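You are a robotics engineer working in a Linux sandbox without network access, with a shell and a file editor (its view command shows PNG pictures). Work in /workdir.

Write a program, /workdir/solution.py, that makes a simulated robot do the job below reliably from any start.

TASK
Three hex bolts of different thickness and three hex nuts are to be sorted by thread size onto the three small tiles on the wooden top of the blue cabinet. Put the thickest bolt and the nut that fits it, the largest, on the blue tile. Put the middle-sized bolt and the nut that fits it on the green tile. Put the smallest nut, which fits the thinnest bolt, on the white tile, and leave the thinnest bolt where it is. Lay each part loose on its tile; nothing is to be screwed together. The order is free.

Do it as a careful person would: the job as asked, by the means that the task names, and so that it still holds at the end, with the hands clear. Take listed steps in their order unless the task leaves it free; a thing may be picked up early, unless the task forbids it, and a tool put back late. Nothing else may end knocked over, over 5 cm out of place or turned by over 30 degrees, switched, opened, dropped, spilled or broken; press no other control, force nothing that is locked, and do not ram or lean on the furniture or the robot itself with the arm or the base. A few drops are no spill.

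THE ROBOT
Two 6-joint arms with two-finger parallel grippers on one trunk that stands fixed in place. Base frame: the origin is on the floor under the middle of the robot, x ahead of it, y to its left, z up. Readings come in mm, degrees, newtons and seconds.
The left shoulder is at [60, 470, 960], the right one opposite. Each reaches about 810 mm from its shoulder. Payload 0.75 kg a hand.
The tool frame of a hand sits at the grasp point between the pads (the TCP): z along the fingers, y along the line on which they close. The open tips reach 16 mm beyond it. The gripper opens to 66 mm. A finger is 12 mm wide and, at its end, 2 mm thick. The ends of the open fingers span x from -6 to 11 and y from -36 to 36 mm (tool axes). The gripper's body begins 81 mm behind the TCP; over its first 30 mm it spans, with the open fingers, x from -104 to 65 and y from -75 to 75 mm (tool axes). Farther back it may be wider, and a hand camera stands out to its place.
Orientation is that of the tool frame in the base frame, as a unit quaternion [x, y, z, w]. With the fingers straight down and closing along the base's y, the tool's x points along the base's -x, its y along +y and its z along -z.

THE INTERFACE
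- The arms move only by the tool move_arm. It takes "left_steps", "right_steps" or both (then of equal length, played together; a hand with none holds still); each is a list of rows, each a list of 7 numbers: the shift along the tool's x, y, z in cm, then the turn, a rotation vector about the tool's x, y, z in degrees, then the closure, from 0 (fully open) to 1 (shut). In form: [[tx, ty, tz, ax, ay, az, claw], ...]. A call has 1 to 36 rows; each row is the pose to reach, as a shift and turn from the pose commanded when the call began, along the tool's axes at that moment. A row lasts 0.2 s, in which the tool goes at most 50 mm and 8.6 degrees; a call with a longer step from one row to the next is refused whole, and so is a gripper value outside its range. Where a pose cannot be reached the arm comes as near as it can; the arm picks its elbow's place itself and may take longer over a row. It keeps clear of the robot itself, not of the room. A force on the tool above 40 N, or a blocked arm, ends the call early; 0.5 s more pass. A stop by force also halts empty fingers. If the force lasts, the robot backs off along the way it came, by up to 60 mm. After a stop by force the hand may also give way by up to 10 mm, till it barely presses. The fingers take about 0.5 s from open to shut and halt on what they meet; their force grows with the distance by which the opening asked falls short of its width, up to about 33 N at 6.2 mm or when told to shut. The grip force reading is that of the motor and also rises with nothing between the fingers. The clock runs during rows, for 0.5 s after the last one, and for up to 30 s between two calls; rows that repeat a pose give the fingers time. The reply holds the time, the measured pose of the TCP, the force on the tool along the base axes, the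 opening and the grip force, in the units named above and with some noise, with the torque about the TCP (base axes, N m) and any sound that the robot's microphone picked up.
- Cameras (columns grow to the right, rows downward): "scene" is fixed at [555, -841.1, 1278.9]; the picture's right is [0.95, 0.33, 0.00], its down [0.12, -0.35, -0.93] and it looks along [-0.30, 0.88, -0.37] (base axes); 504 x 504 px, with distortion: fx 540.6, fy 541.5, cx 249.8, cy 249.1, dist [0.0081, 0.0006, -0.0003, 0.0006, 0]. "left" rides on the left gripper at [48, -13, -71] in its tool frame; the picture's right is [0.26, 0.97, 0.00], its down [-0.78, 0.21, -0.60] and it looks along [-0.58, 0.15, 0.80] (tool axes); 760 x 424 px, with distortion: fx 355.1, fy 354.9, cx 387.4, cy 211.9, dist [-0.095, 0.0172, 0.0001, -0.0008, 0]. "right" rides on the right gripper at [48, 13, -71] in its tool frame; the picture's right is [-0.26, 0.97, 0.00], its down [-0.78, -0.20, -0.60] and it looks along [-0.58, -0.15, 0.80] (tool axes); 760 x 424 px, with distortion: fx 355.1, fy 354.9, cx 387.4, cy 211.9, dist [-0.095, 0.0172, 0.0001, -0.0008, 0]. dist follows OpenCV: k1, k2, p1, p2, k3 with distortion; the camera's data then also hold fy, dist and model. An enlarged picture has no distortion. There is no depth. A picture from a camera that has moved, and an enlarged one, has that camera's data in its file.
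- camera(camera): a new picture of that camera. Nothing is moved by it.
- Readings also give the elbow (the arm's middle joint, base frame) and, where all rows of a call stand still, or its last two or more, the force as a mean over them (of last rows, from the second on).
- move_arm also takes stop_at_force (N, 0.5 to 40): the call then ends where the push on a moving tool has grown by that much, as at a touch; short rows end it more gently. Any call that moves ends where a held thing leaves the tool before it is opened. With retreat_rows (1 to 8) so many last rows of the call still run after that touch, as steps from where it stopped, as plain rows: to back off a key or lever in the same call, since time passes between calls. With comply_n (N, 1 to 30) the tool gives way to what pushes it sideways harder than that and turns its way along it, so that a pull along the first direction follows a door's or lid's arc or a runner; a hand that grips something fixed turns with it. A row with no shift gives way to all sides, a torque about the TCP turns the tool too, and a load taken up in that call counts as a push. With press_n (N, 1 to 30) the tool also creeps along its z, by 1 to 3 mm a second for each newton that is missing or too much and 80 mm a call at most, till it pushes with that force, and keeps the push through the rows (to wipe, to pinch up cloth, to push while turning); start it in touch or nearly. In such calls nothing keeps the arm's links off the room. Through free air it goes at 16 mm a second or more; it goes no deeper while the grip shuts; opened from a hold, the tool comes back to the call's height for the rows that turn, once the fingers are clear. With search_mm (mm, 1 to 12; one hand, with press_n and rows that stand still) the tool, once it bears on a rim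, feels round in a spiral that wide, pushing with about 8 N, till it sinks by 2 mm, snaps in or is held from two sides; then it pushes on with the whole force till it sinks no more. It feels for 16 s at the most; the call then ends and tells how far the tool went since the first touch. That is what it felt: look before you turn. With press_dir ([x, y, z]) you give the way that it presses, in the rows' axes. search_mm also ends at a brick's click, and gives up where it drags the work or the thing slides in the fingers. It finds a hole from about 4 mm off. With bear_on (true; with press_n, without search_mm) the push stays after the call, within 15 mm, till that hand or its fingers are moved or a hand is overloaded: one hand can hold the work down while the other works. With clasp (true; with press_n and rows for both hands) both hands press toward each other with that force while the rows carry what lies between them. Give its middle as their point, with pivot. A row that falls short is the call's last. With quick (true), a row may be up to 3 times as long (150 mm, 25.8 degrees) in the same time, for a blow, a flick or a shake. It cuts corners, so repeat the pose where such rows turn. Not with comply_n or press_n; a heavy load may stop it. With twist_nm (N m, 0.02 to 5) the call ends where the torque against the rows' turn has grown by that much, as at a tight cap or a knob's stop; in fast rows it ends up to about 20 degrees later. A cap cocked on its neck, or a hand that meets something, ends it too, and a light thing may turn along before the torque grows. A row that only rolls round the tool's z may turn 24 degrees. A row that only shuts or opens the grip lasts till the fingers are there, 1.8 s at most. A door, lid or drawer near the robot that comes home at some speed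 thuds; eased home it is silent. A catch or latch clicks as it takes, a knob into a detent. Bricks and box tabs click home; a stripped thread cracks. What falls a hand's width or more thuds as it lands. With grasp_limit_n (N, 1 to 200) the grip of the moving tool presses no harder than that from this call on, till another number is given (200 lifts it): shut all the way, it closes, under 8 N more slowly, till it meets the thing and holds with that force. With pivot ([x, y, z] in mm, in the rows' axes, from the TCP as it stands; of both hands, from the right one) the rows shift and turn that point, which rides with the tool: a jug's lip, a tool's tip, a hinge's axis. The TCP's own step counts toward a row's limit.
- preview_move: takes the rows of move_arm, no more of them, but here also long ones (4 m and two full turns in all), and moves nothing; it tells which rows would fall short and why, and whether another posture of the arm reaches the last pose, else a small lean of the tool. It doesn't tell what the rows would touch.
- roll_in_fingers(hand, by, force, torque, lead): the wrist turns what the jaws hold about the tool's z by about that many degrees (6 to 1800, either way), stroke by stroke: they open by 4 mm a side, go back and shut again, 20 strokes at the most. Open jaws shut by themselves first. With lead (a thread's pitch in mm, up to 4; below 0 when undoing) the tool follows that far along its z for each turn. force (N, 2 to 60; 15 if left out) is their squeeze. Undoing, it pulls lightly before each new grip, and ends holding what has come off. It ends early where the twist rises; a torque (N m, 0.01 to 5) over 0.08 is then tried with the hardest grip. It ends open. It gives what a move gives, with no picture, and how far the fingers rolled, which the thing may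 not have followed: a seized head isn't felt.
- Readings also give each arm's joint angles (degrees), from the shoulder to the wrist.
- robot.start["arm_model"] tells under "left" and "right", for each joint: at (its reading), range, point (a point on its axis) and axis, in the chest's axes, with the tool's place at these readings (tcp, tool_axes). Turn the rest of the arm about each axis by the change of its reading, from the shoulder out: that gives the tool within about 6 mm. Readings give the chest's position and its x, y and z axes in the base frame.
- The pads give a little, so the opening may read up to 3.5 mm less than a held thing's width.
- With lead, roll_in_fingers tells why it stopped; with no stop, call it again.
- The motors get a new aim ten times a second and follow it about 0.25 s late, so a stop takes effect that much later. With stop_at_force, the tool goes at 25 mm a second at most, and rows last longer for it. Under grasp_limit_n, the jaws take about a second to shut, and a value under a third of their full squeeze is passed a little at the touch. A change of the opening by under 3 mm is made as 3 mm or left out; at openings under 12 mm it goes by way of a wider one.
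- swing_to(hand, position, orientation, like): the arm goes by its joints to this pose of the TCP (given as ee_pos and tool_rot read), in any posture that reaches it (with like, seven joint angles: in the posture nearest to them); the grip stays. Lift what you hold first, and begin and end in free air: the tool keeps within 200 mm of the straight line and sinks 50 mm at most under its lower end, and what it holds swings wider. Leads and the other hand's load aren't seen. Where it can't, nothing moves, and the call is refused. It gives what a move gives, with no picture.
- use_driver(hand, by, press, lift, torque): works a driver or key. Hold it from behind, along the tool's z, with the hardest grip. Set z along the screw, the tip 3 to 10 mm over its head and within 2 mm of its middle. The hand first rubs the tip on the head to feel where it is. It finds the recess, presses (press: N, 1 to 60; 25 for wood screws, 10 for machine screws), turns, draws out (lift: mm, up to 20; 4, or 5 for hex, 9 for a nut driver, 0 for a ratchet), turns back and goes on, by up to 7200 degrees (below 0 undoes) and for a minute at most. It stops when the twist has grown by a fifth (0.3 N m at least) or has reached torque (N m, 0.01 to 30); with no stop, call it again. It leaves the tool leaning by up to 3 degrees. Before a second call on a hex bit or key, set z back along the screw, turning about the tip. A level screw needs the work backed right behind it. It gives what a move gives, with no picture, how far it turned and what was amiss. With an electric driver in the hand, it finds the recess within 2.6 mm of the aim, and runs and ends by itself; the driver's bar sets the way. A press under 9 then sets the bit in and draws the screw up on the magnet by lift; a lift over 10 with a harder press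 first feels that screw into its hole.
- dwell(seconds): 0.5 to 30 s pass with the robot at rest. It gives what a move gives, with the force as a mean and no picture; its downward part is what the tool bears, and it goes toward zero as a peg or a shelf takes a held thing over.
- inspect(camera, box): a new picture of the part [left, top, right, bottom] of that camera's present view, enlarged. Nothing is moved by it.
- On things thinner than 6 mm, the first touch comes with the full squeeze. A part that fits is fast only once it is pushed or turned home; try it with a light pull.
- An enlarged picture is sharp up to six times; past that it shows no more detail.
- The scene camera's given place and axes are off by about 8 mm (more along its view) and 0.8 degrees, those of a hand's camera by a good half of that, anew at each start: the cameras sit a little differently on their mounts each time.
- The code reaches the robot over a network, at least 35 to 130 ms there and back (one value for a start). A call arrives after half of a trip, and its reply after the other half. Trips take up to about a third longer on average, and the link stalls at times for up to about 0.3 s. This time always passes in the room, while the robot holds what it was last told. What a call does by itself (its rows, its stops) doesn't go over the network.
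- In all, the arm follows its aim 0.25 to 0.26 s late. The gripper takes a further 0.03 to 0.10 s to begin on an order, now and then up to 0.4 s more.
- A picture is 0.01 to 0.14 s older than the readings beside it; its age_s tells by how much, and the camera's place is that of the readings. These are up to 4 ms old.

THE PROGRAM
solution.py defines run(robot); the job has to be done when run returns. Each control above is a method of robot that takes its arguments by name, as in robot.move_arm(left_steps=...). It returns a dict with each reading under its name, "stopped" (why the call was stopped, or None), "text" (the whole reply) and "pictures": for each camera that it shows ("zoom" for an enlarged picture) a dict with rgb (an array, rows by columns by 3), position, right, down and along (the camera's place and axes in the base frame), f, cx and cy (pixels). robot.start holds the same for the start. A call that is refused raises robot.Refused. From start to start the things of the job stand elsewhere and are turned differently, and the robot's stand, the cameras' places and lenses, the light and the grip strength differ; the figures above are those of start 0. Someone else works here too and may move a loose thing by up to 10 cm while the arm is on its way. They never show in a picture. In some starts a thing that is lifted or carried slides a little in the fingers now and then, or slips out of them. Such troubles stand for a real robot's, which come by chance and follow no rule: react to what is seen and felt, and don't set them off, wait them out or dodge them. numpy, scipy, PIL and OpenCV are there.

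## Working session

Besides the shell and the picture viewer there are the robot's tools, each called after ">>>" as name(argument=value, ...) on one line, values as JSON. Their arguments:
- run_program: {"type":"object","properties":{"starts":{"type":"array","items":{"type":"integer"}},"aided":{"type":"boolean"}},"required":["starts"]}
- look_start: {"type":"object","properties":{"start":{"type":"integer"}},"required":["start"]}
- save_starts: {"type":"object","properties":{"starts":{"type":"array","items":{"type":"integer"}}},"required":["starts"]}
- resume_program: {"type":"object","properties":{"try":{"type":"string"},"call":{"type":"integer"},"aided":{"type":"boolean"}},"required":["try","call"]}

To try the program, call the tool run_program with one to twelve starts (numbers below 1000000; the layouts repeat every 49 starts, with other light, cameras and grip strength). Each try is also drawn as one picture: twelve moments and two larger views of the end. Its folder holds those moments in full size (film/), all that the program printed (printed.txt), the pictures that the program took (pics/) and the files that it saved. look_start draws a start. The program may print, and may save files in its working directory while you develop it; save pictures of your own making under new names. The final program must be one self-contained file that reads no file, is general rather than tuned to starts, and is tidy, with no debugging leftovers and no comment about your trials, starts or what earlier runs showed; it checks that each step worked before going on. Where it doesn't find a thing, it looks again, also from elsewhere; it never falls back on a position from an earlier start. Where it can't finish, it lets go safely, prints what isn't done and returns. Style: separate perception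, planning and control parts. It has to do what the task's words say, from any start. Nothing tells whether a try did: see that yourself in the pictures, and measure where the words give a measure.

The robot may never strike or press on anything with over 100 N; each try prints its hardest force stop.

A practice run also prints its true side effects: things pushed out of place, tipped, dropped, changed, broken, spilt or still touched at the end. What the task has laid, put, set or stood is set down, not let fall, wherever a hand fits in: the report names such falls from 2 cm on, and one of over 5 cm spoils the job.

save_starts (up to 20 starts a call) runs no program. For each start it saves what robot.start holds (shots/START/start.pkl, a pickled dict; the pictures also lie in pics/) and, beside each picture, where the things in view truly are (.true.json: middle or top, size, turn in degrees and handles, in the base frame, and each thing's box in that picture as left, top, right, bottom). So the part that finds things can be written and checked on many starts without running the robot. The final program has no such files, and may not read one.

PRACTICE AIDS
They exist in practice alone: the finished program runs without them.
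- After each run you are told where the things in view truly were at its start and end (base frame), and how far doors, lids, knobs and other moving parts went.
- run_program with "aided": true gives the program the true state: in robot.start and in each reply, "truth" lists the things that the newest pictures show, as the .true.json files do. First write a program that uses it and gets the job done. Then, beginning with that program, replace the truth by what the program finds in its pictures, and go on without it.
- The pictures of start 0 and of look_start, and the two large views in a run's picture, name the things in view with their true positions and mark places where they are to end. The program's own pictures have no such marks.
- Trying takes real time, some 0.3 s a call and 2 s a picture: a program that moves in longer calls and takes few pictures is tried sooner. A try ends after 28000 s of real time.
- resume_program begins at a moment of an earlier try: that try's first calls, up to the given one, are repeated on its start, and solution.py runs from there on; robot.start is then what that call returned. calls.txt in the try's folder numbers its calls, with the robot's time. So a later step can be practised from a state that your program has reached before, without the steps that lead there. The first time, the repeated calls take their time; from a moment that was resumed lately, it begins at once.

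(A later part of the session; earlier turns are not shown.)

View /workdir/dev/v/m.png

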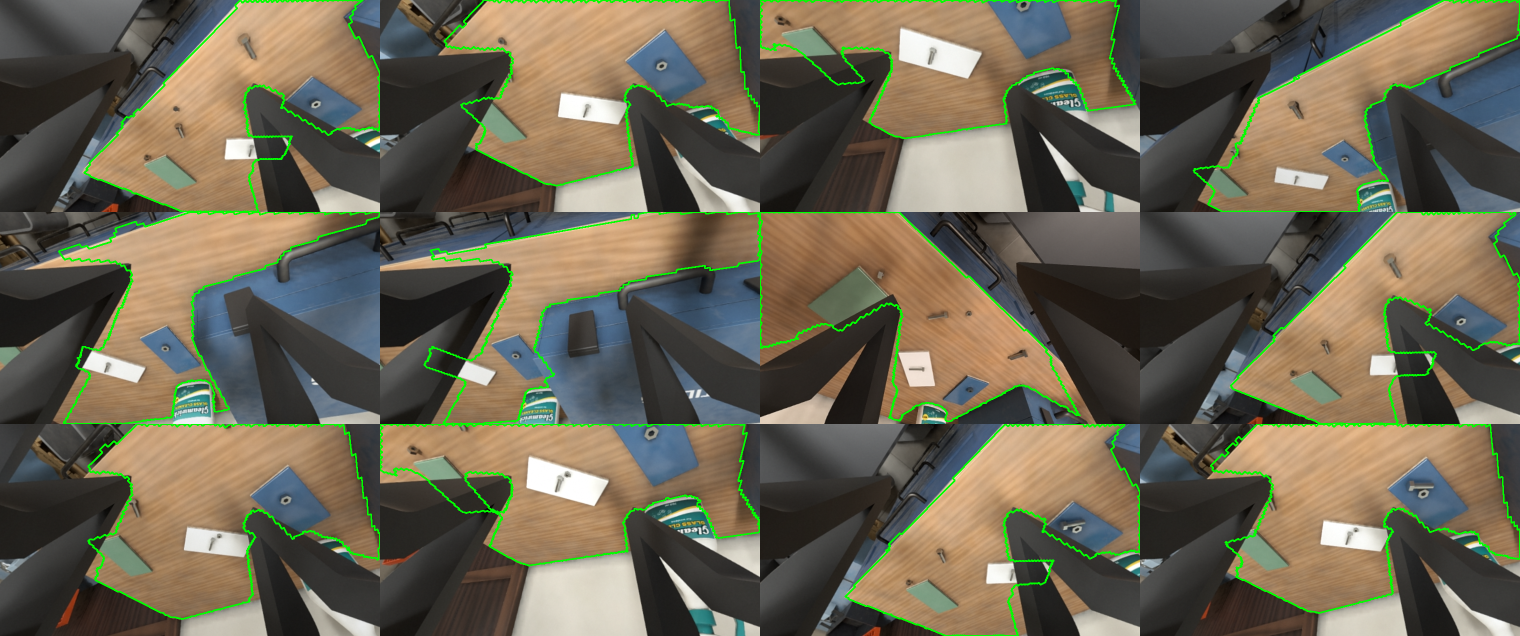

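```bash
cd /workdir/dev && ls && ./build.sh && wc -l core.py && cat dev.sh build.sh && sed -n 1,400p core.py
```

```text
build.sh
col.py
cols.pkl
common.py
core.py
dev.sh
ed.py
f1.py
fing.py
fstat.py
geo.py
inject.py
inject2.py
k2.py
kin.py
lag.py
mont.py
rec.py
rec_only.py
s1.py
s2.py
s3.py
show.py
src
src_007
src_009
t1.py
t10.py
t2.py
t3.py
t4.py
t5.py
t6.py
t7.py
t8.py
t9.py
top1.py
top2.py
treg.py
tstat.py
v
wrap.py
z0.pkl
z1.pkl
z1.py
z2.pkl
z2.txt
z3.pkl
z3.txt
zreg.py
zset.pkl
zset.py
1638 core.py
#!/bin/sh
cd /workdir/dev; ./build.sh; cat core.py wrap.py > ../solution.py; cd ..; python3 -B -c "import solution"
#!/bin/sh
cd /workdir/dev; cat src/[0-9]*.py > core.py
"""Sorts hex bolts and nuts by thread size onto the blue, green and white tiles.

Perception  finds the tiles by colour and size, and tells the parts apart by fitting
            their outlines to enlarged pictures. The result is a chart of the top.
Planning    chooses the arm, the grasp and a free place on the tile.
Control     homes in on a part with the hand's camera, feels for the surface, checks
            the grip's width, carries the part low and sets it down by touch.

Lengths are in mm and angles in degrees; a pose is a 4 x 4 matrix.
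"""

import functools
import itertools
from collections import Counter
from contextlib import suppress
from dataclasses import dataclass, replace

import cv2
import numpy as np
from scipy.optimize import linear_sum_assignment
from scipy.spatial import cKDTree
from scipy.spatial.transform import Rotation

# =============================================================================
# The job and its things
# =============================================================================

JOB = [(("bolt", 10), "blue"), (("nut", 10), "blue"),
       (("bolt", 8), "green"), (("nut", 8), "green"),
       (("nut", 6), "white")]

NAMES = [(kind, size) for kind in ("nut", "bolt") for size in (6, 8, 10)]
FLATS, BORE, NUT_HEIGHT, HEAD_HEIGHT = 1.6, 0.76, 0.85, 0.7  # times the thread size
SHANK_LENGTH = 35.0
TILE_LENGTH, TILE_WIDTH, TILE_HEIGHT = 150.0, 75.0, 8.0

FULL_OPENING = 66.0
TIP_REACH = 16.0
SIDES = {"left": 1, "right": -1}
UP = np.array([0.0, 0.0, 1.0])


class Setback(Exception):
    """A step has not worked; the robot has to look afresh and plan anew."""


# =============================================================================
# Geometry
# =============================================================================

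def turn(axis, degrees):
    """The pose that turns about the x, y or z axis."""
    i, j = {"x": (1, 2), "y": (2, 0), "z": (0, 1)}[axis]
    cos, sin = np.cos(np.radians(degrees)), np.sin(np.radians(degrees))
    pose = np.eye(4)
    pose[i, i], pose[i, j], pose[j, i], pose[j, j] = cos, -sin, sin, cos
    return pose


def shift(x, y, z):
    pose = np.eye(4)
    pose[:3, 3] = x, y, z
    return pose


def nudged(pose, by=(0, 0, 0), spin=(0, 0, 0)):
    """The pose shifted, and turned about its own origin, along the outer axes."""
    result = pose.copy()
    result[:3, :3] = Rotation.from_rotvec(spin, degrees=True).as_matrix() @ pose[:3, :3]
    result[:3, 3] += by
    return result


def spin_between(pose, other):
    """The rotation vector, in the outer axes, that turns `pose` into `other`."""
    return Rotation.from_matrix(other[:3, :3] @ pose[:3, :3].T).as_rotvec(degrees=True)


def carry(pose, points):
    return np.asarray(points, float) @ pose[:3, :3].T + pose[:3, 3]


def heading(vector):
    return np.degrees(np.arctan2(vector[1], vector[0]))


def wrapped(degrees, period=360.0):
    return (degrees + period / 2) % period - period / 2


def unit(vectors):
    return vectors / np.maximum(np.linalg.norm(vectors, axis=-1, keepdims=True), 1e-9)


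def flat_distance(a, b):
    return np.linalg.norm(np.asarray(a)[..., :2] - np.asarray(b)[..., :2], axis=-1)


def shortfall(value, wanted):
    return np.maximum(0, wanted - value)


def sample_segments(segments, spacing):
    """Evenly spaced points on line segments, and the direction at each."""
    points, directions = [], []
    for a, b in segments:
        count = max(1, round(np.linalg.norm(b - a) / spacing))
        points.append(a + (np.arange(count)[:, None] + 0.5) / count * (b - a))
        directions.append(np.tile(unit(b - a), (count, 1)))
    return np.vstack(points), np.vstack(directions)


# =============================================================================
# Perception: models of the parts
# =============================================================================

class Prism:
    """A regular prism along the x axis of `pose`, with a flat side down."""

    def __init__(self, sides, width, start, end, pose):
        self.width, self.round = width, sides > 6
        self.ends = carry(pose, [[start, 0, 0], [end, 0, 0]])
        faces = np.arange(sides) * 2 * np.pi / sides
        corners = faces + np.pi / sides
        radius = width / 2 / np.cos(np.pi / sides)
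        self.rims = [carry(pose, np.c_[np.full(sides, x), radius * np.sin(corners),
                                       radius * np.cos(corners)]) for x in (start, end)]
        normals = np.vstack([np.c_[0 * faces, np.sin(faces), np.cos(faces)], [-1, 0, 0], [1, 0, 0]])
        self.normals = normals @ pose[:3, :3].T
        self.offsets = np.r_[np.full(sides, width / 2), -start, end] + self.normals @ pose[:3, 3]

    def rim_edges(self):
        return [edge for rim in self.rims for edge in zip(rim, np.roll(rim, 1, axis=0))]

    def side_edges(self, eye):
        """The long edges; of a round prism, the two that bound it as seen from `eye`."""
        if not self.round:
            return list(zip(*self.rims))
        aside = unit(np.cross(self.ends[1] - self.ends[0], eye - self.ends[0])) * self.width / 2
        return [self.ends + aside, self.ends - aside]

    def hides(self, points, eye):
        depth = self.offsets - 0.1 - points @ self.normals.T
        rate = (eye - points) @ self.normals.T + 1e-9
        enters = np.where(rate < 0, depth / rate, 0).max(axis=1)
        leaves = np.where(rate > 0, depth / rate, 1).min(axis=1)
        return np.maximum(enters, 0) < leaves


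class Model:
    """A nut or bolt as it rests on the plane z = 0, to be pinched above the origin along y."""

    def __init__(self, kind, size, lying):
        flats, nut_height, head_height = FLATS * size, NUT_HEIGHT * size, HEAD_HEIGHT * size
        self.name, self.kind, self.lying = (kind, size), kind, lying
        self.usual = lying == (kind == "bolt")
        upright = turn("y", -90) @ turn("x", 30)
        bore = []
        if kind == "nut":
            on_side = shift(0, -nut_height / 2, flats / 2) @ turn("z", 90) @ turn("x", 30)
            rest = on_side if lying else upright
            self.prisms = [Prism(6, flats, 0, nut_height, rest)]
            bore = Prism(6, BORE * size, 0, nut_height, rest).rim_edges()
            self.grip_width = nut_height if lying else flats
            self.symmetry = 180 if lying else 60
        else:
            droop = np.degrees(np.arctan2((flats - size) / 2, SHANK_LENGTH))
            rest = shift(0, 0, head_height) @ upright
            if lying:
                rest = shift(-0.37 * SHANK_LENGTH, 0, flats / 2) @ turn("y", droop)
            self.prisms = [Prism(6, flats, -head_height, 0, rest),
                           Prism(16, size, 0, SHANK_LENGTH, rest)]
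            self.grip_width = size if lying else flats
            self.symmetry = 360 if lying else 60
        self.grip_headings = range(0, 360, 180 if lying else 60)
        self.points = np.vstack([ring for prism in self.prisms
                                 for ring in np.linspace(*prism.rims, 7 if prism.round else 2)])
        self.middle = (self.points.min(axis=0) + self.points.max(axis=0)) / 2
        self.height = self.points[:, 2].max()
        self.radius = np.linalg.norm(self.points - self.middle, axis=1).max()
        self.heading_step = min(6, round(75 / self.radius))
        rims = [edge for prism in self.prisms for edge in prism.rim_edges()]
        self.edges = sample_segments(rims + bore + self.prisms[0].side_edges(None), flats / 10)

    def outline(self, eye):
        """Points on the edges that can be seen from `eye`, and the edges' directions."""
        points, directions = self.edges
        for shank in self.prisms[1:]:
            more = sample_segments(shank.side_edges(eye), 3.0)
            points, directions = np.vstack([points, more[0]]), np.vstack([directions, more[1]])
        hidden = np.any([prism.hides(points, eye) for prism in self.prisms], axis=0)
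        end_on = np.abs(directions @ unit(eye - self.middle)) > 0.94
        return points[~hidden & ~end_on], directions[~hidden & ~end_on]


MODELS = [Model(*name, lying) for name in NAMES for lying in (False, True)]


class FingerTips:
    """The outline of both fingertips as a hand's camera sees it, in the frame between the tips."""

    HALF_WIDTH, THICKNESS = 5.0, 2.0

    def __init__(self, opening):
        near = np.array([self.HALF_WIDTH, opening / 2, 0])
        far, outer = near * [-1, 1, 1], near + [0, self.THICKNESS, 0]
        edges = np.array([[near, far], [near, outer],
                          [outer, outer + [2.4, 3.7, -10]], [far, far + [-3.3, 0.9, -10]]])
        self.edges = sample_segments(np.vstack([edges, edges * [1, -1, 1]]), 1.0)
        self.middle = np.zeros(3)
        bulk = np.array([[x * half_width, opening / 2 + y, z] for x in (-1, 1)
                         for half_width, thickness, z in ((5.5, 2.5, 0), (17, 19, -40))
                         for y in (-0.3, thickness)])
        root = np.array([[x, opening / 2 + y, z] for x in (-25, 14) for y in (2, 45) for z in (-38, -70)])
        self.hulls = [hull * [1, y, 1] for hull in (bulk, root) for y in (-1, 1)]

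    def outline(self, eye):
        return self.edges


@dataclass
class Part:
    model: Model
    pose: np.ndarray
    score: float

    @property
    def place(self):
        return self.pose[:3, 3]

    @property
    def middle(self):
        return carry(self.pose, self.model.middle)

    @property
    def points(self):
        return carry(self.pose, self.model.points)

    @property
    def heading(self):
        return heading(self.pose[:, 0])

    def pierces(self, other):
        """Whether this part's axis runs through the other part."""
        axis = np.vstack([np.linspace(*prism.ends, 9) for prism in self.model.prisms])
        local = carry(np.linalg.inv(other.pose) @ self.pose, axis)
        return any((local @ prism.normals.T < prism.offsets + 1.5).all(axis=1).any()
                   for prism in other.model.prisms)


# =============================================================================
# Perception: cameras, pictures and edge fitting
# =============================================================================

class Camera:
    """The lens of a picture, standing at `pose` or else where the picture says."""

    def __init__(self, picture, pose=None):
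        self.lens = np.array([[picture["f"], 0, picture["cx"]],
                              [0, picture.get("fy", picture["f"]), picture["cy"]], [0, 0, 1.0]])
        self.distortion = np.asarray(picture.get("dist", np.zeros(5)), float)
        self.size = np.array(picture["rgb"].shape[1::-1])
        if pose is None:
            pose = shift(*picture["position"])
            pose[:3, :3] = Rotation.from_matrix(
                np.c_[picture["right"], picture["down"], picture["along"]]).as_matrix()
        self.pose = pose

    @property
    def eye(self):
        return self.pose[:3, 3]

    def project(self, points):
        seen = (np.asarray(points, float) - self.eye) @ self.pose[:3, :3] @ self.lens.T
        return seen[..., :2] / np.maximum(seen[..., 2:], 1.0)

    def on_level(self, pixels, height):
        """Where the rays through these pixels meet the level plane at `height`."""
        pixels = np.asarray(pixels, float)
        rays = np.concatenate([pixels, np.ones_like(pixels[..., :1])], axis=-1)
        rays = rays @ np.linalg.inv(self.lens).T @ self.pose[:3, :3].T
        return self.eye + rays * (height - self.eye[2]) / np.minimum(rays[..., 2:], -1e-3)

    def scale(self, point):
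        """Pixels per mm at a point."""
        return self.lens[0, 0] / max((point - self.eye) @ self.pose[:3, 2], 1.0)

    def shows(self, points, margin=0):
        pixels = self.project(points)
        return ((pixels >= margin) & (pixels <= self.size - 1 - margin)).all(axis=-1)

    def box_around(self, point, radius):
        """The part of the raw picture that holds a ball around the point."""
        seen = (point - self.eye) @ self.pose[:3, :3]
        pixel = cv2.projectPoints(seen[None], np.zeros(3), np.zeros(3),
                                  self.lens, self.distortion)[0].ravel()
        half = np.clip(radius * self.scale(point), self.size.min() / 12, self.size.min() / 2)
        pixel = np.clip(pixel, half, self.size - half)
        return [int(value) for value in np.r_[pixel - half, pixel + half]]


class View(Camera):
    """A picture without distortion. `free` marks where the robot's fingers are not in the way."""

    def __init__(self, picture, pose=None, blockers=()):
        super().__init__(picture, pose)
        self.rgb = np.ascontiguousarray(picture["rgb"], dtype=np.uint8)
        if self.distortion.any():
            self.rgb = cv2.undistort(self.rgb, self.lens, self.distortion)
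        self.free = np.ones(self.rgb.shape[:2], bool)
        for hull in blockers:
            self.free &= ~self.cover(hull)
        image = self.rgb.astype(np.float32)
        detail = cv2.GaussianBlur(image, (0, 0), 1.0) - 0.8 * cv2.GaussianBlur(image, (0, 0), 3.0)
        slopes = [cv2.Sobel(detail, -1, *order) for order in ((1, 0), (0, 1))]
        steepness = np.sqrt((slopes[0] ** 2 + slopes[1] ** 2).sum(axis=2))
        clear_edge = 6.0 + 2.0 * np.median(steepness)
        self.slopes = [slope / clear_edge for slope in slopes]

    def cover(self, points):
        """The pixels that the convex hull of these points covers."""
        mask = np.zeros(self.rgb.shape[:2], np.uint8)
        pixels = np.clip(self.project(points), -2e4, 2e4).round().astype(np.int32)
        return cv2.fillConvexPoly(mask, cv2.convexHull(pixels), 1) > 0

    def edge_pixels(self, shape, pose):
        """Visible edge points of a shape: places, pixels and unit normals in the picture."""
        points, directions = shape.outline(carry(np.linalg.inv(pose), self.eye))
        places = carry(pose, points)
        pixels = self.project(places)
        along = unit(self.project(carry(pose, points + 0.1 * directions)) - pixels)
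        return places, pixels, along[:, ::-1] * [1, -1]

    def edge_strength(self, pixels, normals, offsets):
        """How strong an edge runs across each normal at each offset; 1 is a clear edge."""
        spots = pixels[:, None] + offsets[None, :, None] * normals[:, None]
        across = 0
        for step in (-1.5, 0, 1.5):
            at = (spots + step * normals[:, None, ::-1] * [1, -1]).astype(np.float32)
            for axis, slope in enumerate(self.slopes):
                across += cv2.remap(slope, at, None, cv2.INTER_CUBIC) * normals[:, axis, None, None]
        return np.linalg.norm(across, axis=2) / 3

    def crests(self, pixels, normals, offsets):
        """How clearly, from 0 to 1, an edge runs across each normal at just that offset."""
        here, *beside = (self.edge_strength(pixels, normals, offsets + step) for step in (0, -2.5, 2.5))
        return saturated(1.5 * np.maximum(0, here - 0.8 * np.maximum(*beside)))

    def is_free(self, pixels):
        inside = ((pixels >= 0) & (pixels <= self.size - 1)).all(axis=-1)
        at = np.clip(pixels, 0, self.size - 1).round().astype(int)
        return inside & self.free[at[..., 1], at[..., 0]]


def saturated(strength):
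    return strength ** 2 / (1 + strength ** 2)


class EdgeSearch:
    """Slides outlines over a window of a view to find where most edges agree with them."""

    DIRECTIONS = 12

    def __init__(self, view, centre, radius):
        self.view = view
        self.scale = view.scale(centre)
        self.cell = max(1, round(0.45 * self.scale))
        side = int(2 * radius * self.scale / self.cell) * self.cell
        self.corner = (view.project(centre) - side / 2).round()
        cut = np.c_[np.eye(2), -self.corner]
        slope_x, slope_y = (cv2.warpAffine(slope, cut, (side, side)) for slope in view.slopes)
        xx, xy, yy = ((a * b).sum(axis=2) for a, b in
                      ((slope_x, slope_x), (slope_x, slope_y), (slope_y, slope_y)))
        facing, strength = np.arctan2(2 * xy, xx - yy) / 2, saturated(np.sqrt(xx + yy) / 1.5)
        self.maps = np.array([
            cv2.resize(cv2.GaussianBlur(strength * np.cos(facing - angle) ** 16, (0, 0), 0.6 * self.cell),
                       None, fx=1 / self.cell, fy=1 / self.cell, interpolation=cv2.INTER_AREA)
            for angle in np.arange(self.DIRECTIONS, dtype=np.float32) * np.pi / self.DIRECTIONS])

    def slide(self, shape, pose, reach):
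        """The best agreement within `reach` mm of `pose`, and the shift in pixels that gives it."""
        _, pixels, normals = self.view.edge_pixels(shape, pose)
        facing = np.arctan2(normals[:, 1], normals[:, 0]) / np.pi * self.DIRECTIONS
        steps = int(np.ceil(reach * self.scale / self.cell))
        windows = np.lib.stride_tricks.sliding_window_view(self.maps, (2 * steps + 1,) * 2, (1, 2))
        cells = ((pixels + 0.5 - self.corner) // self.cell).astype(int) - steps
        cells = np.clip(cells, 0, windows.shape[1] - 1)
        total = windows[facing.round().astype(int) % self.DIRECTIONS, cells[:, 1], cells[:, 0]].mean(axis=0)
        row, column = np.unravel_index(total.argmax(), total.shape)
        return total[row, column], (np.array([column, row]) - steps) * self.cell


def fit_edges(view, shape, pose, give_z, give_tilt, give_yaw=30.0, catch=0.9):
    """Draws a shape's outline onto the nearest edges. Returns its pose and the share that fits.

    The `give` values say by how many mm or degrees the first pose may be wrong;
    edges within about `catch` mm pull at first.
    """
    scale = view.scale(pose[:3, 3])
    stiffness = np.diag(1 / np.array([30, 30, give_z, give_tilt, give_tilt, give_yaw]) ** 2)
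```

```bash
cd /workdir/dev && sed -n 400,830p core.py
```

```text
    stiffness = np.diag(1 / np.array([30, 30, give_z, give_tilt, give_tilt, give_yaw]) ** 2)
    change = np.zeros(6)
    for reach in np.maximum(1.2, scale * np.geomspace(catch, 0.15, 7)):
        places, pixels, normals = view.edge_pixels(shape, pose)
        offsets = np.linspace(-2 * reach, 2 * reach, 33)
        strength = view.edge_strength(pixels, normals, offsets)
        peak = (strength[:, 1:-1] >= strength[:, :-2]) & (strength[:, 1:-1] > strength[:, 2:])
        appeal = peak * saturated(strength[:, 1:-1] / 1.5) * np.exp(-(offsets[1:-1] / reach) ** 2 / 2)
        misfit = offsets[1:-1][appeal.argmax(axis=1)]
        weight = appeal.max(axis=1) ** 2 * view.is_free(pixels) / (0.8 * reach) ** 2
        motions = list(np.eye(3)) + [np.radians(np.cross(axis, places - pose[:3, 3])) for axis in np.eye(3)]
        effect = np.array([((view.project(places + 0.01 * motion) - pixels) * normals).sum(axis=1) / 0.01
                           for motion in motions])
        step = np.linalg.solve(effect * weight @ effect.T + stiffness,
                               effect * weight @ misfit - stiffness @ change)
        change += step
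        pose = nudged(pose, step[:3], step[3:])
    _, pixels, normals = view.edge_pixels(shape, pose)
    free = view.is_free(pixels)
    return pose, view.crests(pixels, normals, np.zeros(1))[free].sum() / max(free.sum(), 0.6 * len(free))


def snapped(view, shape, pose):
    """The pose moved by a few mm, to where most of the outline lies exactly on edges."""
    _, pixels, normals = view.edge_pixels(shape, pose)
    step, place = 0.15 * view.scale(pose[:3, 3]), pose[:3, 3]
    crests = view.crests(pixels, normals, step * np.arange(-29, 30))
    shifts = np.mgrid[-20:21, -20:21].reshape(2, -1)
    agreement = np.take_along_axis(crests, (normals @ shifts).round().astype(int) + 29, axis=1).sum(axis=0)
    moved = view.on_level(view.project(place) + step * shifts[:, agreement.argmax()], place[2])
    return nudged(pose, moved - place)


def fit_part(search, model, middle, headings, reach, give_z, give_tilt):
    """A few fits of one model with its middle near `middle`."""
    def slid(start, angle, reach):
        rest = turn("z", angle) @ shift(*-model.middle)
        agreement, moved = search.slide(model, shift(*start) @ rest, reach)
        return Part(model, shift(*view.on_level(view.project(start) + moved, start[2])) @ rest, agreement)

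    view = search.view
    trials = sorted((slid(middle, angle, reach) for angle in headings), key=lambda part: -part.score)
    # A long slide changes the perspective, so the best trials are slid once more.
    starts = [slid(part.middle, part.heading, 3.0).pose for part in trials[:2 + len(trials) // 30]]
    fits = [Part(model, *fit_edges(view, model, pose, give_z, give_tilt)) for pose in starts]
    # Where parallel edges lie close together, a fit may have settled between them.
    return fits + [Part(model, *fit_edges(view, model, snapped(view, model, pose), give_z, give_tilt, catch=0.35))
                   for pose in starts]


# =============================================================================
# Perception: surfaces, tiles and loose parts
# =============================================================================

# Colours are (log red/green, log blue/green); those of the surfaces count from the wood's,
# which takes out the light's and the camera's cast.
WOOD_COLOUR = np.array([0.26, -0.33])
SURFACE_COLOURS = {"blue": (-0.54, 0.53), "green": (-0.45, 0.10), "white": (-0.23, 0.25), "wood": (0, 0)}
TILE_COLOURS = ("blue", "green", "white")
GLAZE_INSET, GLAZE_HEIGHT = 0.7, 3.0
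GOOD_FIT, FAIR_FIT, FAINT_FIT = 0.53, 0.42, 0.35


@dataclass
class Tile:
    colour: str
    pose: np.ndarray  # the middle of its top, with x along its length

    @property
    def place(self):
        return self.pose[:3, 3]

    @property
    def corners(self):
        signs = np.array([[1, 1, 0], [-1, 1, 0], [-1, -1, 0], [1, -1, 0]])
        return carry(self.pose, signs * [TILE_LENGTH / 2, TILE_WIDTH / 2, 0])

    def margins(self, points):
        """How far inside the tile's edge each point lies."""
        local = np.abs((points - self.place) @ self.pose[:3, :2])
        return ([TILE_LENGTH / 2, TILE_WIDTH / 2] - local).min(axis=-1)

    def margin(self, points):
        return self.margins(points).min()


class Blob:
    """Something small that stands out from a surface at the height `support`.

    `evidence` weighs its pixels; `bare` marks all pixels of the view that show plain wood or tile.
    """

    def __init__(self, view, evidence, support, bare):
        self.evidence, self.support, self.bare = evidence, support, bare
        moments = cv2.moments(evidence)
        self.middle = view.on_level(np.array([moments["m10"], moments["m01"]]) / max(moments["m00"], 1e-6),
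                                    support + 4)
        self.area = (evidence > 0.2).sum() / view.scale(self.middle) ** 2


def disc(diameter):
    side = 2 * max(1, round(diameter / 2)) + 1
    return cv2.getStructuringElement(cv2.MORPH_ELLIPSE, (side, side))


def distance_from(mask):
    return np.minimum(cv2.distanceTransform((~mask).astype(np.uint8), cv2.DIST_L2, 3), 1e4)


def grown(mask, pixels):
    return distance_from(mask) <= pixels


def without_gaps(mask, pixels):
    return ~grown(~grown(mask, pixels), pixels)


def patches(mask, least_area):
    """The outlines of a mask's larger patches."""
    outlines = cv2.findContours(mask.astype(np.uint8), cv2.RETR_EXTERNAL, cv2.CHAIN_APPROX_NONE)[0]
    return [outline for outline in outlines if cv2.contourArea(outline) > least_area]


def filled(outline, like):
    return cv2.drawContours(np.zeros(like.shape, np.uint8), [outline], -1, 1, -1) > 0


def wood_colour(colours):
    """The wood's colour under the cast that best explains these colours as wood and tiles."""
    step = 0.02
    bins = np.arange(-1.2, 1.21, step)
    counts = np.histogram2d(*(colours - WOOD_COLOUR + step / 2).T, bins=[bins, bins])[0]
    density = np.sqrt(cv2.GaussianBlur(counts, (0, 0), 1.5))
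    support = density + sum(np.roll(density, -np.round(np.array(offset) / step).astype(int), axis=(0, 1))
                            for offset in SURFACE_COLOURS.values())
    casts = np.stack(np.meshgrid(bins[:-1], bins[:-1], indexing="ij"), axis=-1).reshape(-1, 2)
    likelihood = np.exp(-(casts ** 2).sum(axis=1) / 0.2 ** 2 / 2)
    return WOOD_COLOUR + casts[(support.ravel() * likelihood).argmax()]


@functools.lru_cache(maxsize=4)
def surfaces(view):
    """For the wood and for each tile's colour, the pixels that show it."""
    logs = np.log(cv2.GaussianBlur(view.rgb.astype(np.float32), (0, 0), 0.9) + 4)
    colour, light = logs[..., [0, 2]] - logs[..., 1:2], logs[..., 1]
    usable = view.free & (light > np.log(22))
    colour -= wood_colour(colour[usable][::7])
    distances = np.array([np.hypot(colour[..., 0] - red, colour[..., 1] - blue)
                          for red, blue in SURFACE_COLOURS.values()])
    nearest = np.where(usable & (distances.min(axis=0) < 0.25), distances.argmin(axis=0), -1)
    masks = {name: nearest == index for index, name in enumerate(SURFACE_COLOURS)}
    if masks["wood"].mean() > 0.01:
        masks["white"] &= light > np.median(light[masks["wood"]]) - 0.05
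    return masks


def plain_wood(view):
    """The pixels of wood with no edge nearby, so that other wooden things come apart from the top."""
    light = np.log(cv2.GaussianBlur(view.rgb.mean(axis=2, dtype=np.float32), (0, 0), 1.0) + 4)
    return surfaces(view)["wood"] & (cv2.morphologyEx(light, cv2.MORPH_GRADIENT, disc(6)) < 0.25)


def measure_levels(view):
    """For each whole tile in view, its middle on the table, judged by how large it looks."""
    masks, found = surfaces(view), []
    for colour in TILE_COLOURS:
        for outline in patches(cv2.morphologyEx(masks[colour].astype(np.uint8), cv2.MORPH_OPEN, disc(2)), 500):
            patch = filled(outline, view.free)
            rim = grown(patch, 0.2 * np.sqrt(patch.sum())) & ~grown(patch, 3)
            cut_off = patch[[0, -1]].any() or patch[:, [0, -1]].any() or (grown(patch, 2) & ~view.free).any()
            rays = view.on_level(outline[:, 0], view.eye[2] - 1000) - view.eye
            flat = rays[:, :2].astype(np.float32)
            middle, sides, angle = cv2.minAreaRect(flat)
            smear = GLAZE_HEIGHT / 1000 * np.abs(turn("z", angle)[:2, :2].T @ middle)
            expected = np.array([TILE_LENGTH, TILE_WIDTH])[::1 if sides[0] > sides[1] else -1]
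            shares = (expected - 2 * GLAZE_INSET + smear) / sides
            if (not cut_off and masks["wood"][rim].mean() > 0.5 and abs(np.log(shares[0] / shares[1])) < 0.15
                    and cv2.contourArea(flat) > 0.82 * sides[0] * sides[1] and np.hypot(*middle) < 3700):
                top = view.eye + np.r_[middle, -1000] * np.average(shares, weights=expected ** 2)
                found.append(top - UP * (TILE_HEIGHT - GLAZE_HEIGHT / 2))
    return found


def from_above(view, image, frame, cell, cells, outside=0):
    """An image that belongs to the view, laid out on a level grid around `frame`'s origin."""
    steps = np.arange(-cells, cells + 1) * cell
    grid = carry(frame, np.stack(np.meshgrid(steps, steps, [0.0], indexing="ij"), axis=-1)[:, :, 0])
    return cv2.remap(image.astype(np.float32), view.project(grid).astype(np.float32), None,
                     cv2.INTER_LINEAR, borderValue=outside)


def match_tile(view, guess, reach, turns, cell, rim_weight=0.0):
    """The tile near `guess` that best parts its colour from the wood, and how well (2 at best).

    What the view leaves open, as when it shows only one edge, stays as guessed. With a
    `rim_weight`, wood all around counts too, which tells a tile from larger things of its colour.
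    """
    masks, rim = surfaces(view), 10.0
    votes = masks[guess.colour].astype(np.float32) - masks["wood"]
    steps = np.arange(-round(reach / cell), round(reach / cell) + 1)
    cells = steps[-1] + round((TILE_LENGTH / 2 + rim) / cell) + 1
    inner, outer = (2 * np.round((np.array([TILE_WIDTH, TILE_LENGTH]) / 2 + more) / cell - 0.5).astype(int) + 1
                    for more in (0, rim))
    best = (-np.inf, 0.0, guess)
    for angle in turns:
        frame = guess.pose @ turn("z", angle)
        laid = from_above(view, votes, frame, cell, cells)
        inside, whole = (cv2.boxFilter(laid, -1, tuple(box.tolist()), normalize=False) for box in (inner, outer))
        searched = np.ix_(steps + cells, steps + cells)
        glaze, wood = inside[searched] / inner.prod(), (inside - whole)[searched] / (outer.prod() - inner.prod())
        surprise = 0.01 * (steps[:, None] ** 2 + steps ** 2) / steps[-1] ** 2 + 1e-4 * abs(angle)
        score, merit = glaze + wood, glaze + rim_weight * wood - surprise
        i, j = np.unravel_index(merit.argmax(), merit.shape)
        if merit[i, j] > best[0]:
            best = merit[i, j], score[i, j], Tile(guess.colour, frame @ shift(steps[i] * cell, steps[j] * cell, 0))
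    return best[2], best[1]


def standing_out(view, region, scale):
    """How much each pixel of a region differs from its surface: fully if metal, a little if dark."""
    image = cv2.GaussianBlur(view.rgb, (0, 0), max(0.5, 0.25 * scale))
    image[~region] = np.median(image[region], axis=0)
    surface = cv2.medianBlur(image, 2 * min(100, round(20 * scale)) + 1).astype(np.float32) + 4
    image, size = image.astype(np.float32) + 4, np.linalg.norm(surface, axis=2)
    brightness = (image * surface).sum(axis=2) / size ** 2
    tint = np.linalg.norm(image - brightness[..., None] * surface, axis=2) / size
    metal = np.clip(np.maximum((tint - 0.05) / 0.04, (brightness - 1.4) / 0.2), 0, 1)
    return region * np.maximum(metal, 0.3 * np.clip((0.75 - brightness) / 0.15, 0, 1))


def surface_regions(view, scale):
    """Each surface's name and its extent in the picture, with whatever lies on it; tiles first."""
    masks, regions = surfaces(view), []
    for colour in TILE_COLOURS:
        plain = cv2.morphologyEx(masks[colour].astype(np.uint8), cv2.MORPH_OPEN, disc(2 * scale))
        regions += [(colour, filled(cv2.convexHull(outline), plain))
                    for outline in patches(plain, 900 * scale ** 2)]
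    wood = np.zeros_like(view.free)
    for outline in patches(masks["wood"], 900 * scale ** 2):
        wood |= filled(outline, wood)
    wood = without_gaps(wood, 12 * scale)
    for colour, region in regions:
        wood &= ~grown(region & masks[colour], 3 * scale + 1)
    return [(name, ~grown(~(region & view.free), scale + 1)) for name, region in regions + [("wood", wood)]]


def find_blobs(view, level, tiles):
    """Small things on the wood and on the known tiles; those well inside a surface come first."""
    scale = view.scale(view.on_level(view.size / 2, level))
    layers = [(name, region, standing_out(view, region, scale)) for name, region in surface_regions(view, scale)
              if region.any() and (name == "wood" or name in tiles)]
    masks, found = surfaces(view), []
    bare = np.any([masks["wood"]] + [masks[colour] & grown(view.cover(tile.corners), 25 * scale)
                                     for colour, tile in tiles.items()], axis=0)
    for _, _, evidence in layers:
        bare &= evidence < 0.1
    for name, region, evidence in layers:
        solid = cv2.GaussianBlur(np.minimum(evidence, 0.3), (0, 0), max(0.5, 0.8 * scale)) > 0.16
        inside = np.minimum(distance_from(~region) / scale, 12)
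        for outline in patches(grown(solid, 2.5 * scale), 0):
            blob = Blob(view, evidence * filled(outline, solid), level + TILE_HEIGHT * (name != "wood"), bare)
            length = max(cv2.minAreaRect(outline)[1]) / view.scale(blob.middle)
            if 12 < blob.area < 2500 and length < 120 and (name == "wood" or tiles[name].margin(blob.middle) > -25):
                found.append((np.average(inside, weights=blob.evidence) * min(blob.area, 100), blob))
    return [blob for _, blob in sorted(found, key=lambda entry: -entry[0])]


def identify(view, blob, give_tilt):
    """The best fit of each model to a blob."""
    pixels = np.argwhere(blob.evidence > 0.2)[:, ::-1]
    extent = np.linalg.norm(pixels - view.project(blob.middle), axis=1).max() / view.scale(blob.middle)
    search, fits = EdgeSearch(view, blob.middle, max(extent, 35) + 15), []
    for model in MODELS:
        middle = view.on_level(view.project(blob.middle), blob.support + model.middle[2])
        reach = abs(extent - model.radius) + 0.2 * model.radius + 3
        headings = np.arange(0, model.symmetry, model.heading_step)
        trials = fit_part(search, model, middle, headings, reach, 6.0, give_tilt)
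        fits.append(best_of(replace(part, score=part.score - doubt(view, part, blob)) for part in trials))
    return fits


def doubt(view, part, blob):
    """A sure fit covers its blob but no bare surface, has surface around it, is seen whole and rests as usual."""
    body = silhouette(view, part, 0)
    beside = distance_from(body) / view.scale(part.middle)
    covered = blob.evidence[beside < 0.7].sum() / blob.evidence.sum()
    unlike_shadow = blob.evidence[blob.evidence > 0.5].sum() / blob.evidence.sum()
    surrounded = share(blob.bare, (beside > 2) & (beside < 8) & view.free)
    return (0.55 * shortfall(covered / (0.62 + 0.3 * unlike_shadow), 1)
            + 0.7 * shortfall(share(~blob.bare, body), 0.42)
            + 0.6 * shortfall(surrounded, 0.72)
            + 0.2 * (not view.shows(part.points, 5).all()) + 0.12 * (not part.model.usual))


def share(mask, among):
    return (mask & among).sum() / max(among.sum(), 1)


def best_of(parts):
    return max(parts, key=lambda part: part.score)


def silhouette(view, part, margin):
    shapes = [view.cover(carry(part.pose, np.vstack(prism.rims))) for prism in part.model.prisms]
    return grown(np.any(shapes, axis=0), margin * view.scale(part.middle))


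def seated(view, part, level, tiles):
    """The part moved along the line of sight till it rests on a tile, or else on the wood."""
    def at(height):
        middle = view.on_level(view.project(part.middle), height + part.model.middle[2])
        return replace(part, pose=shift(*middle) @ turn("z", part.heading) @ shift(*-part.model.middle))

    raised = at(level + TILE_HEIGHT)
    return raised if any(tile.margin(raised.middle) > 0 for tile in tiles.values()) else at(level)


def sight_part(view, expected, reach, rise):
    """The best fit within `reach` mm beside and `rise` mm above or below the expected part."""
    model, distance, fits = expected.model, np.linalg.norm(expected.middle - view.eye), []
    search = EdgeSearch(view, expected.middle, reach + 1.5 * model.radius + 5)
    headings = expected.heading + np.arange(-24, 25, model.heading_step)
    layers = round(rise / distance * max(model.radius, 14) / 0.9)
    for lift in np.arange(-layers, layers + 1) * rise / max(layers, 1):
        middle = view.on_level(view.project(expected.middle), expected.middle[2] + lift)
        for part in fit_part(search, model, middle, headings, reach, min(rise, 8.0), 3.0):
            surprise = (part.place[2] - expected.place[2]) / distance
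            fits.append(replace(part, score=part.score - 4 * surprise ** 2))
    return best_of(fits)


def sight_tile(view, expected):
    """The tile as a close view shows it near its expected place, or None."""
    tile, _ = match_tile(view, expected, 36.0, range(-10, 11, 2), 1.5)
    masks, cell, cells = surfaces(view), 2.0, 50
    glaze, wood = (from_above(view, masks[name], tile.pose, cell, cells) for name in (tile.colour, "wood"))
    steps = np.abs(np.arange(-cells, cells + 1) * cell)
    beyond = np.maximum(steps[:, None] - TILE_LENGTH / 2, steps - TILE_WIDTH / 2)
    inside, around = beyond < -5, (beyond > 8) & (beyond < 20)
    agreeing, disagreeing = glaze[inside].sum(), wood[inside].sum() + glaze[around].sum()
    return tile if agreeing > max(0.12 * inside.sum(), 4 * disagreeing) else None


def sight_fingers(view, opening):
    """The pose, near the origin, in which a hand's camera sees its own fingertips, and how well they fit."""
    shape, search, trials = FingerTips(opening), EdgeSearch(view, np.zeros(3), 70), []
    for depth in np.arange(-18, 19, 1.5):
        pose = shift(*depth * unit(view.eye))
        agreement, moved = search.slide(shape, pose, 16)
        trials.append((agreement, nudged(pose, view.pose[:3, :2] @ moved / view.scale(pose[:3, 3]))))
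    return fit_edges(view, shape, max(trials, key=lambda trial: trial[0])[1], 30.0, 0.6, 0.6)


# =============================================================================
# Perception: the robot's eyes and the chart of the cabinet's top
# =============================================================================

class Eye:
    """The fixed camera. It gives its whole view, or an enlarged one around a point."""

    TILT_ERROR, RANGE = 0.7, np.inf

    def __init__(self, robot, name):
        self.robot, self.name = robot, name
        self.first_picture = robot.start["pictures"][name]

    def camera(self):
        return Camera(self.first_picture)

    def picture(self, point, radius):
        if point is None:
            return self.robot.camera(camera=self.name)["pictures"][self.name]
        box = self.camera().box_around(point, radius)
        return self.robot.inspect(camera=self.name, box=box)["pictures"]["zoom"]

    def look(self, point=None, radius=None):
        return View(self.picture(point, radius))


class HandEye(Eye):
    """A hand's camera. It finds out how it sits on its mount by looking at the open fingertips."""

    TILT_ERROR, RANGE = 3.0, 300.0

    def __init__(self, robot, arm):
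        super().__init__(robot, arm.side)
        self.arm = arm
        self.stated_mount = np.linalg.inv(arm.tip) @ Camera(self.first_picture).pose
        self.mount, self.mount_fit = self.stated_mount, 0.7  # one finger alone makes a fit of a half
        self.load = []  # hulls of what the fingers hold, in the frame between the tips
        self.calibrate(self.first_picture)

    @property
    def calibrated(self):
        return self.mount_fit > 0.88

    def camera(self):
        return Camera(self.first_picture, self.arm.tip @ self.mount)

    def look(self, point=None, radius=None):
        arm, picture = self.arm, self.picture(point, radius)
        arm.reading = nudged(Camera(picture).pose @ np.linalg.inv(self.stated_mount), arm.origin)
        if point is None and not self.calibrated:
            self.calibrate(picture)
        return View(picture, arm.tip @ self.mount,
                    [carry(arm.tip, hull) for hull in FingerTips(arm.opening).hulls + self.load])

    def calibrate(self, picture):
        if self.arm.opening > FULL_OPENING - 2:
            tip, fit = sight_fingers(View(picture, self.stated_mount), self.arm.opening)
            if fit > self.mount_fit:
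                self.mount, self.mount_fit = np.linalg.inv(tip) @ self.stated_mount, fit


class Room:
    """The extent of the bare top, and of things that may be tall: whatever is neither wood nor tile."""

    CELL, CELLS = 5.0, 150

    def __init__(self, view, centre, tiles):
        def laid_out(mask, tile_margin=0):
            mask = np.any([mask] + [grown(view.cover(tile.corners), tile_margin) for tile in tiles], axis=0)
            return from_above(view, mask, shift(*centre), self.CELL, self.CELLS) > 0.5

        self.centre, self.eye = centre, view.eye
        top = without_gaps(laid_out(surfaces(view)["wood"], 3), 4)
        outlines = patches(laid_out(plain_wood(view), 10), 0)
        if outlines:
            top &= grown(without_gaps(filled(max(outlines, key=cv2.contourArea), top), 10), 2)
        behind_top = np.logical_or.accumulate(top) & laid_out(view.free) & ~top
        past_front_edge = np.cumsum(top.sum(axis=1) > 30)[:, None] > 8
```

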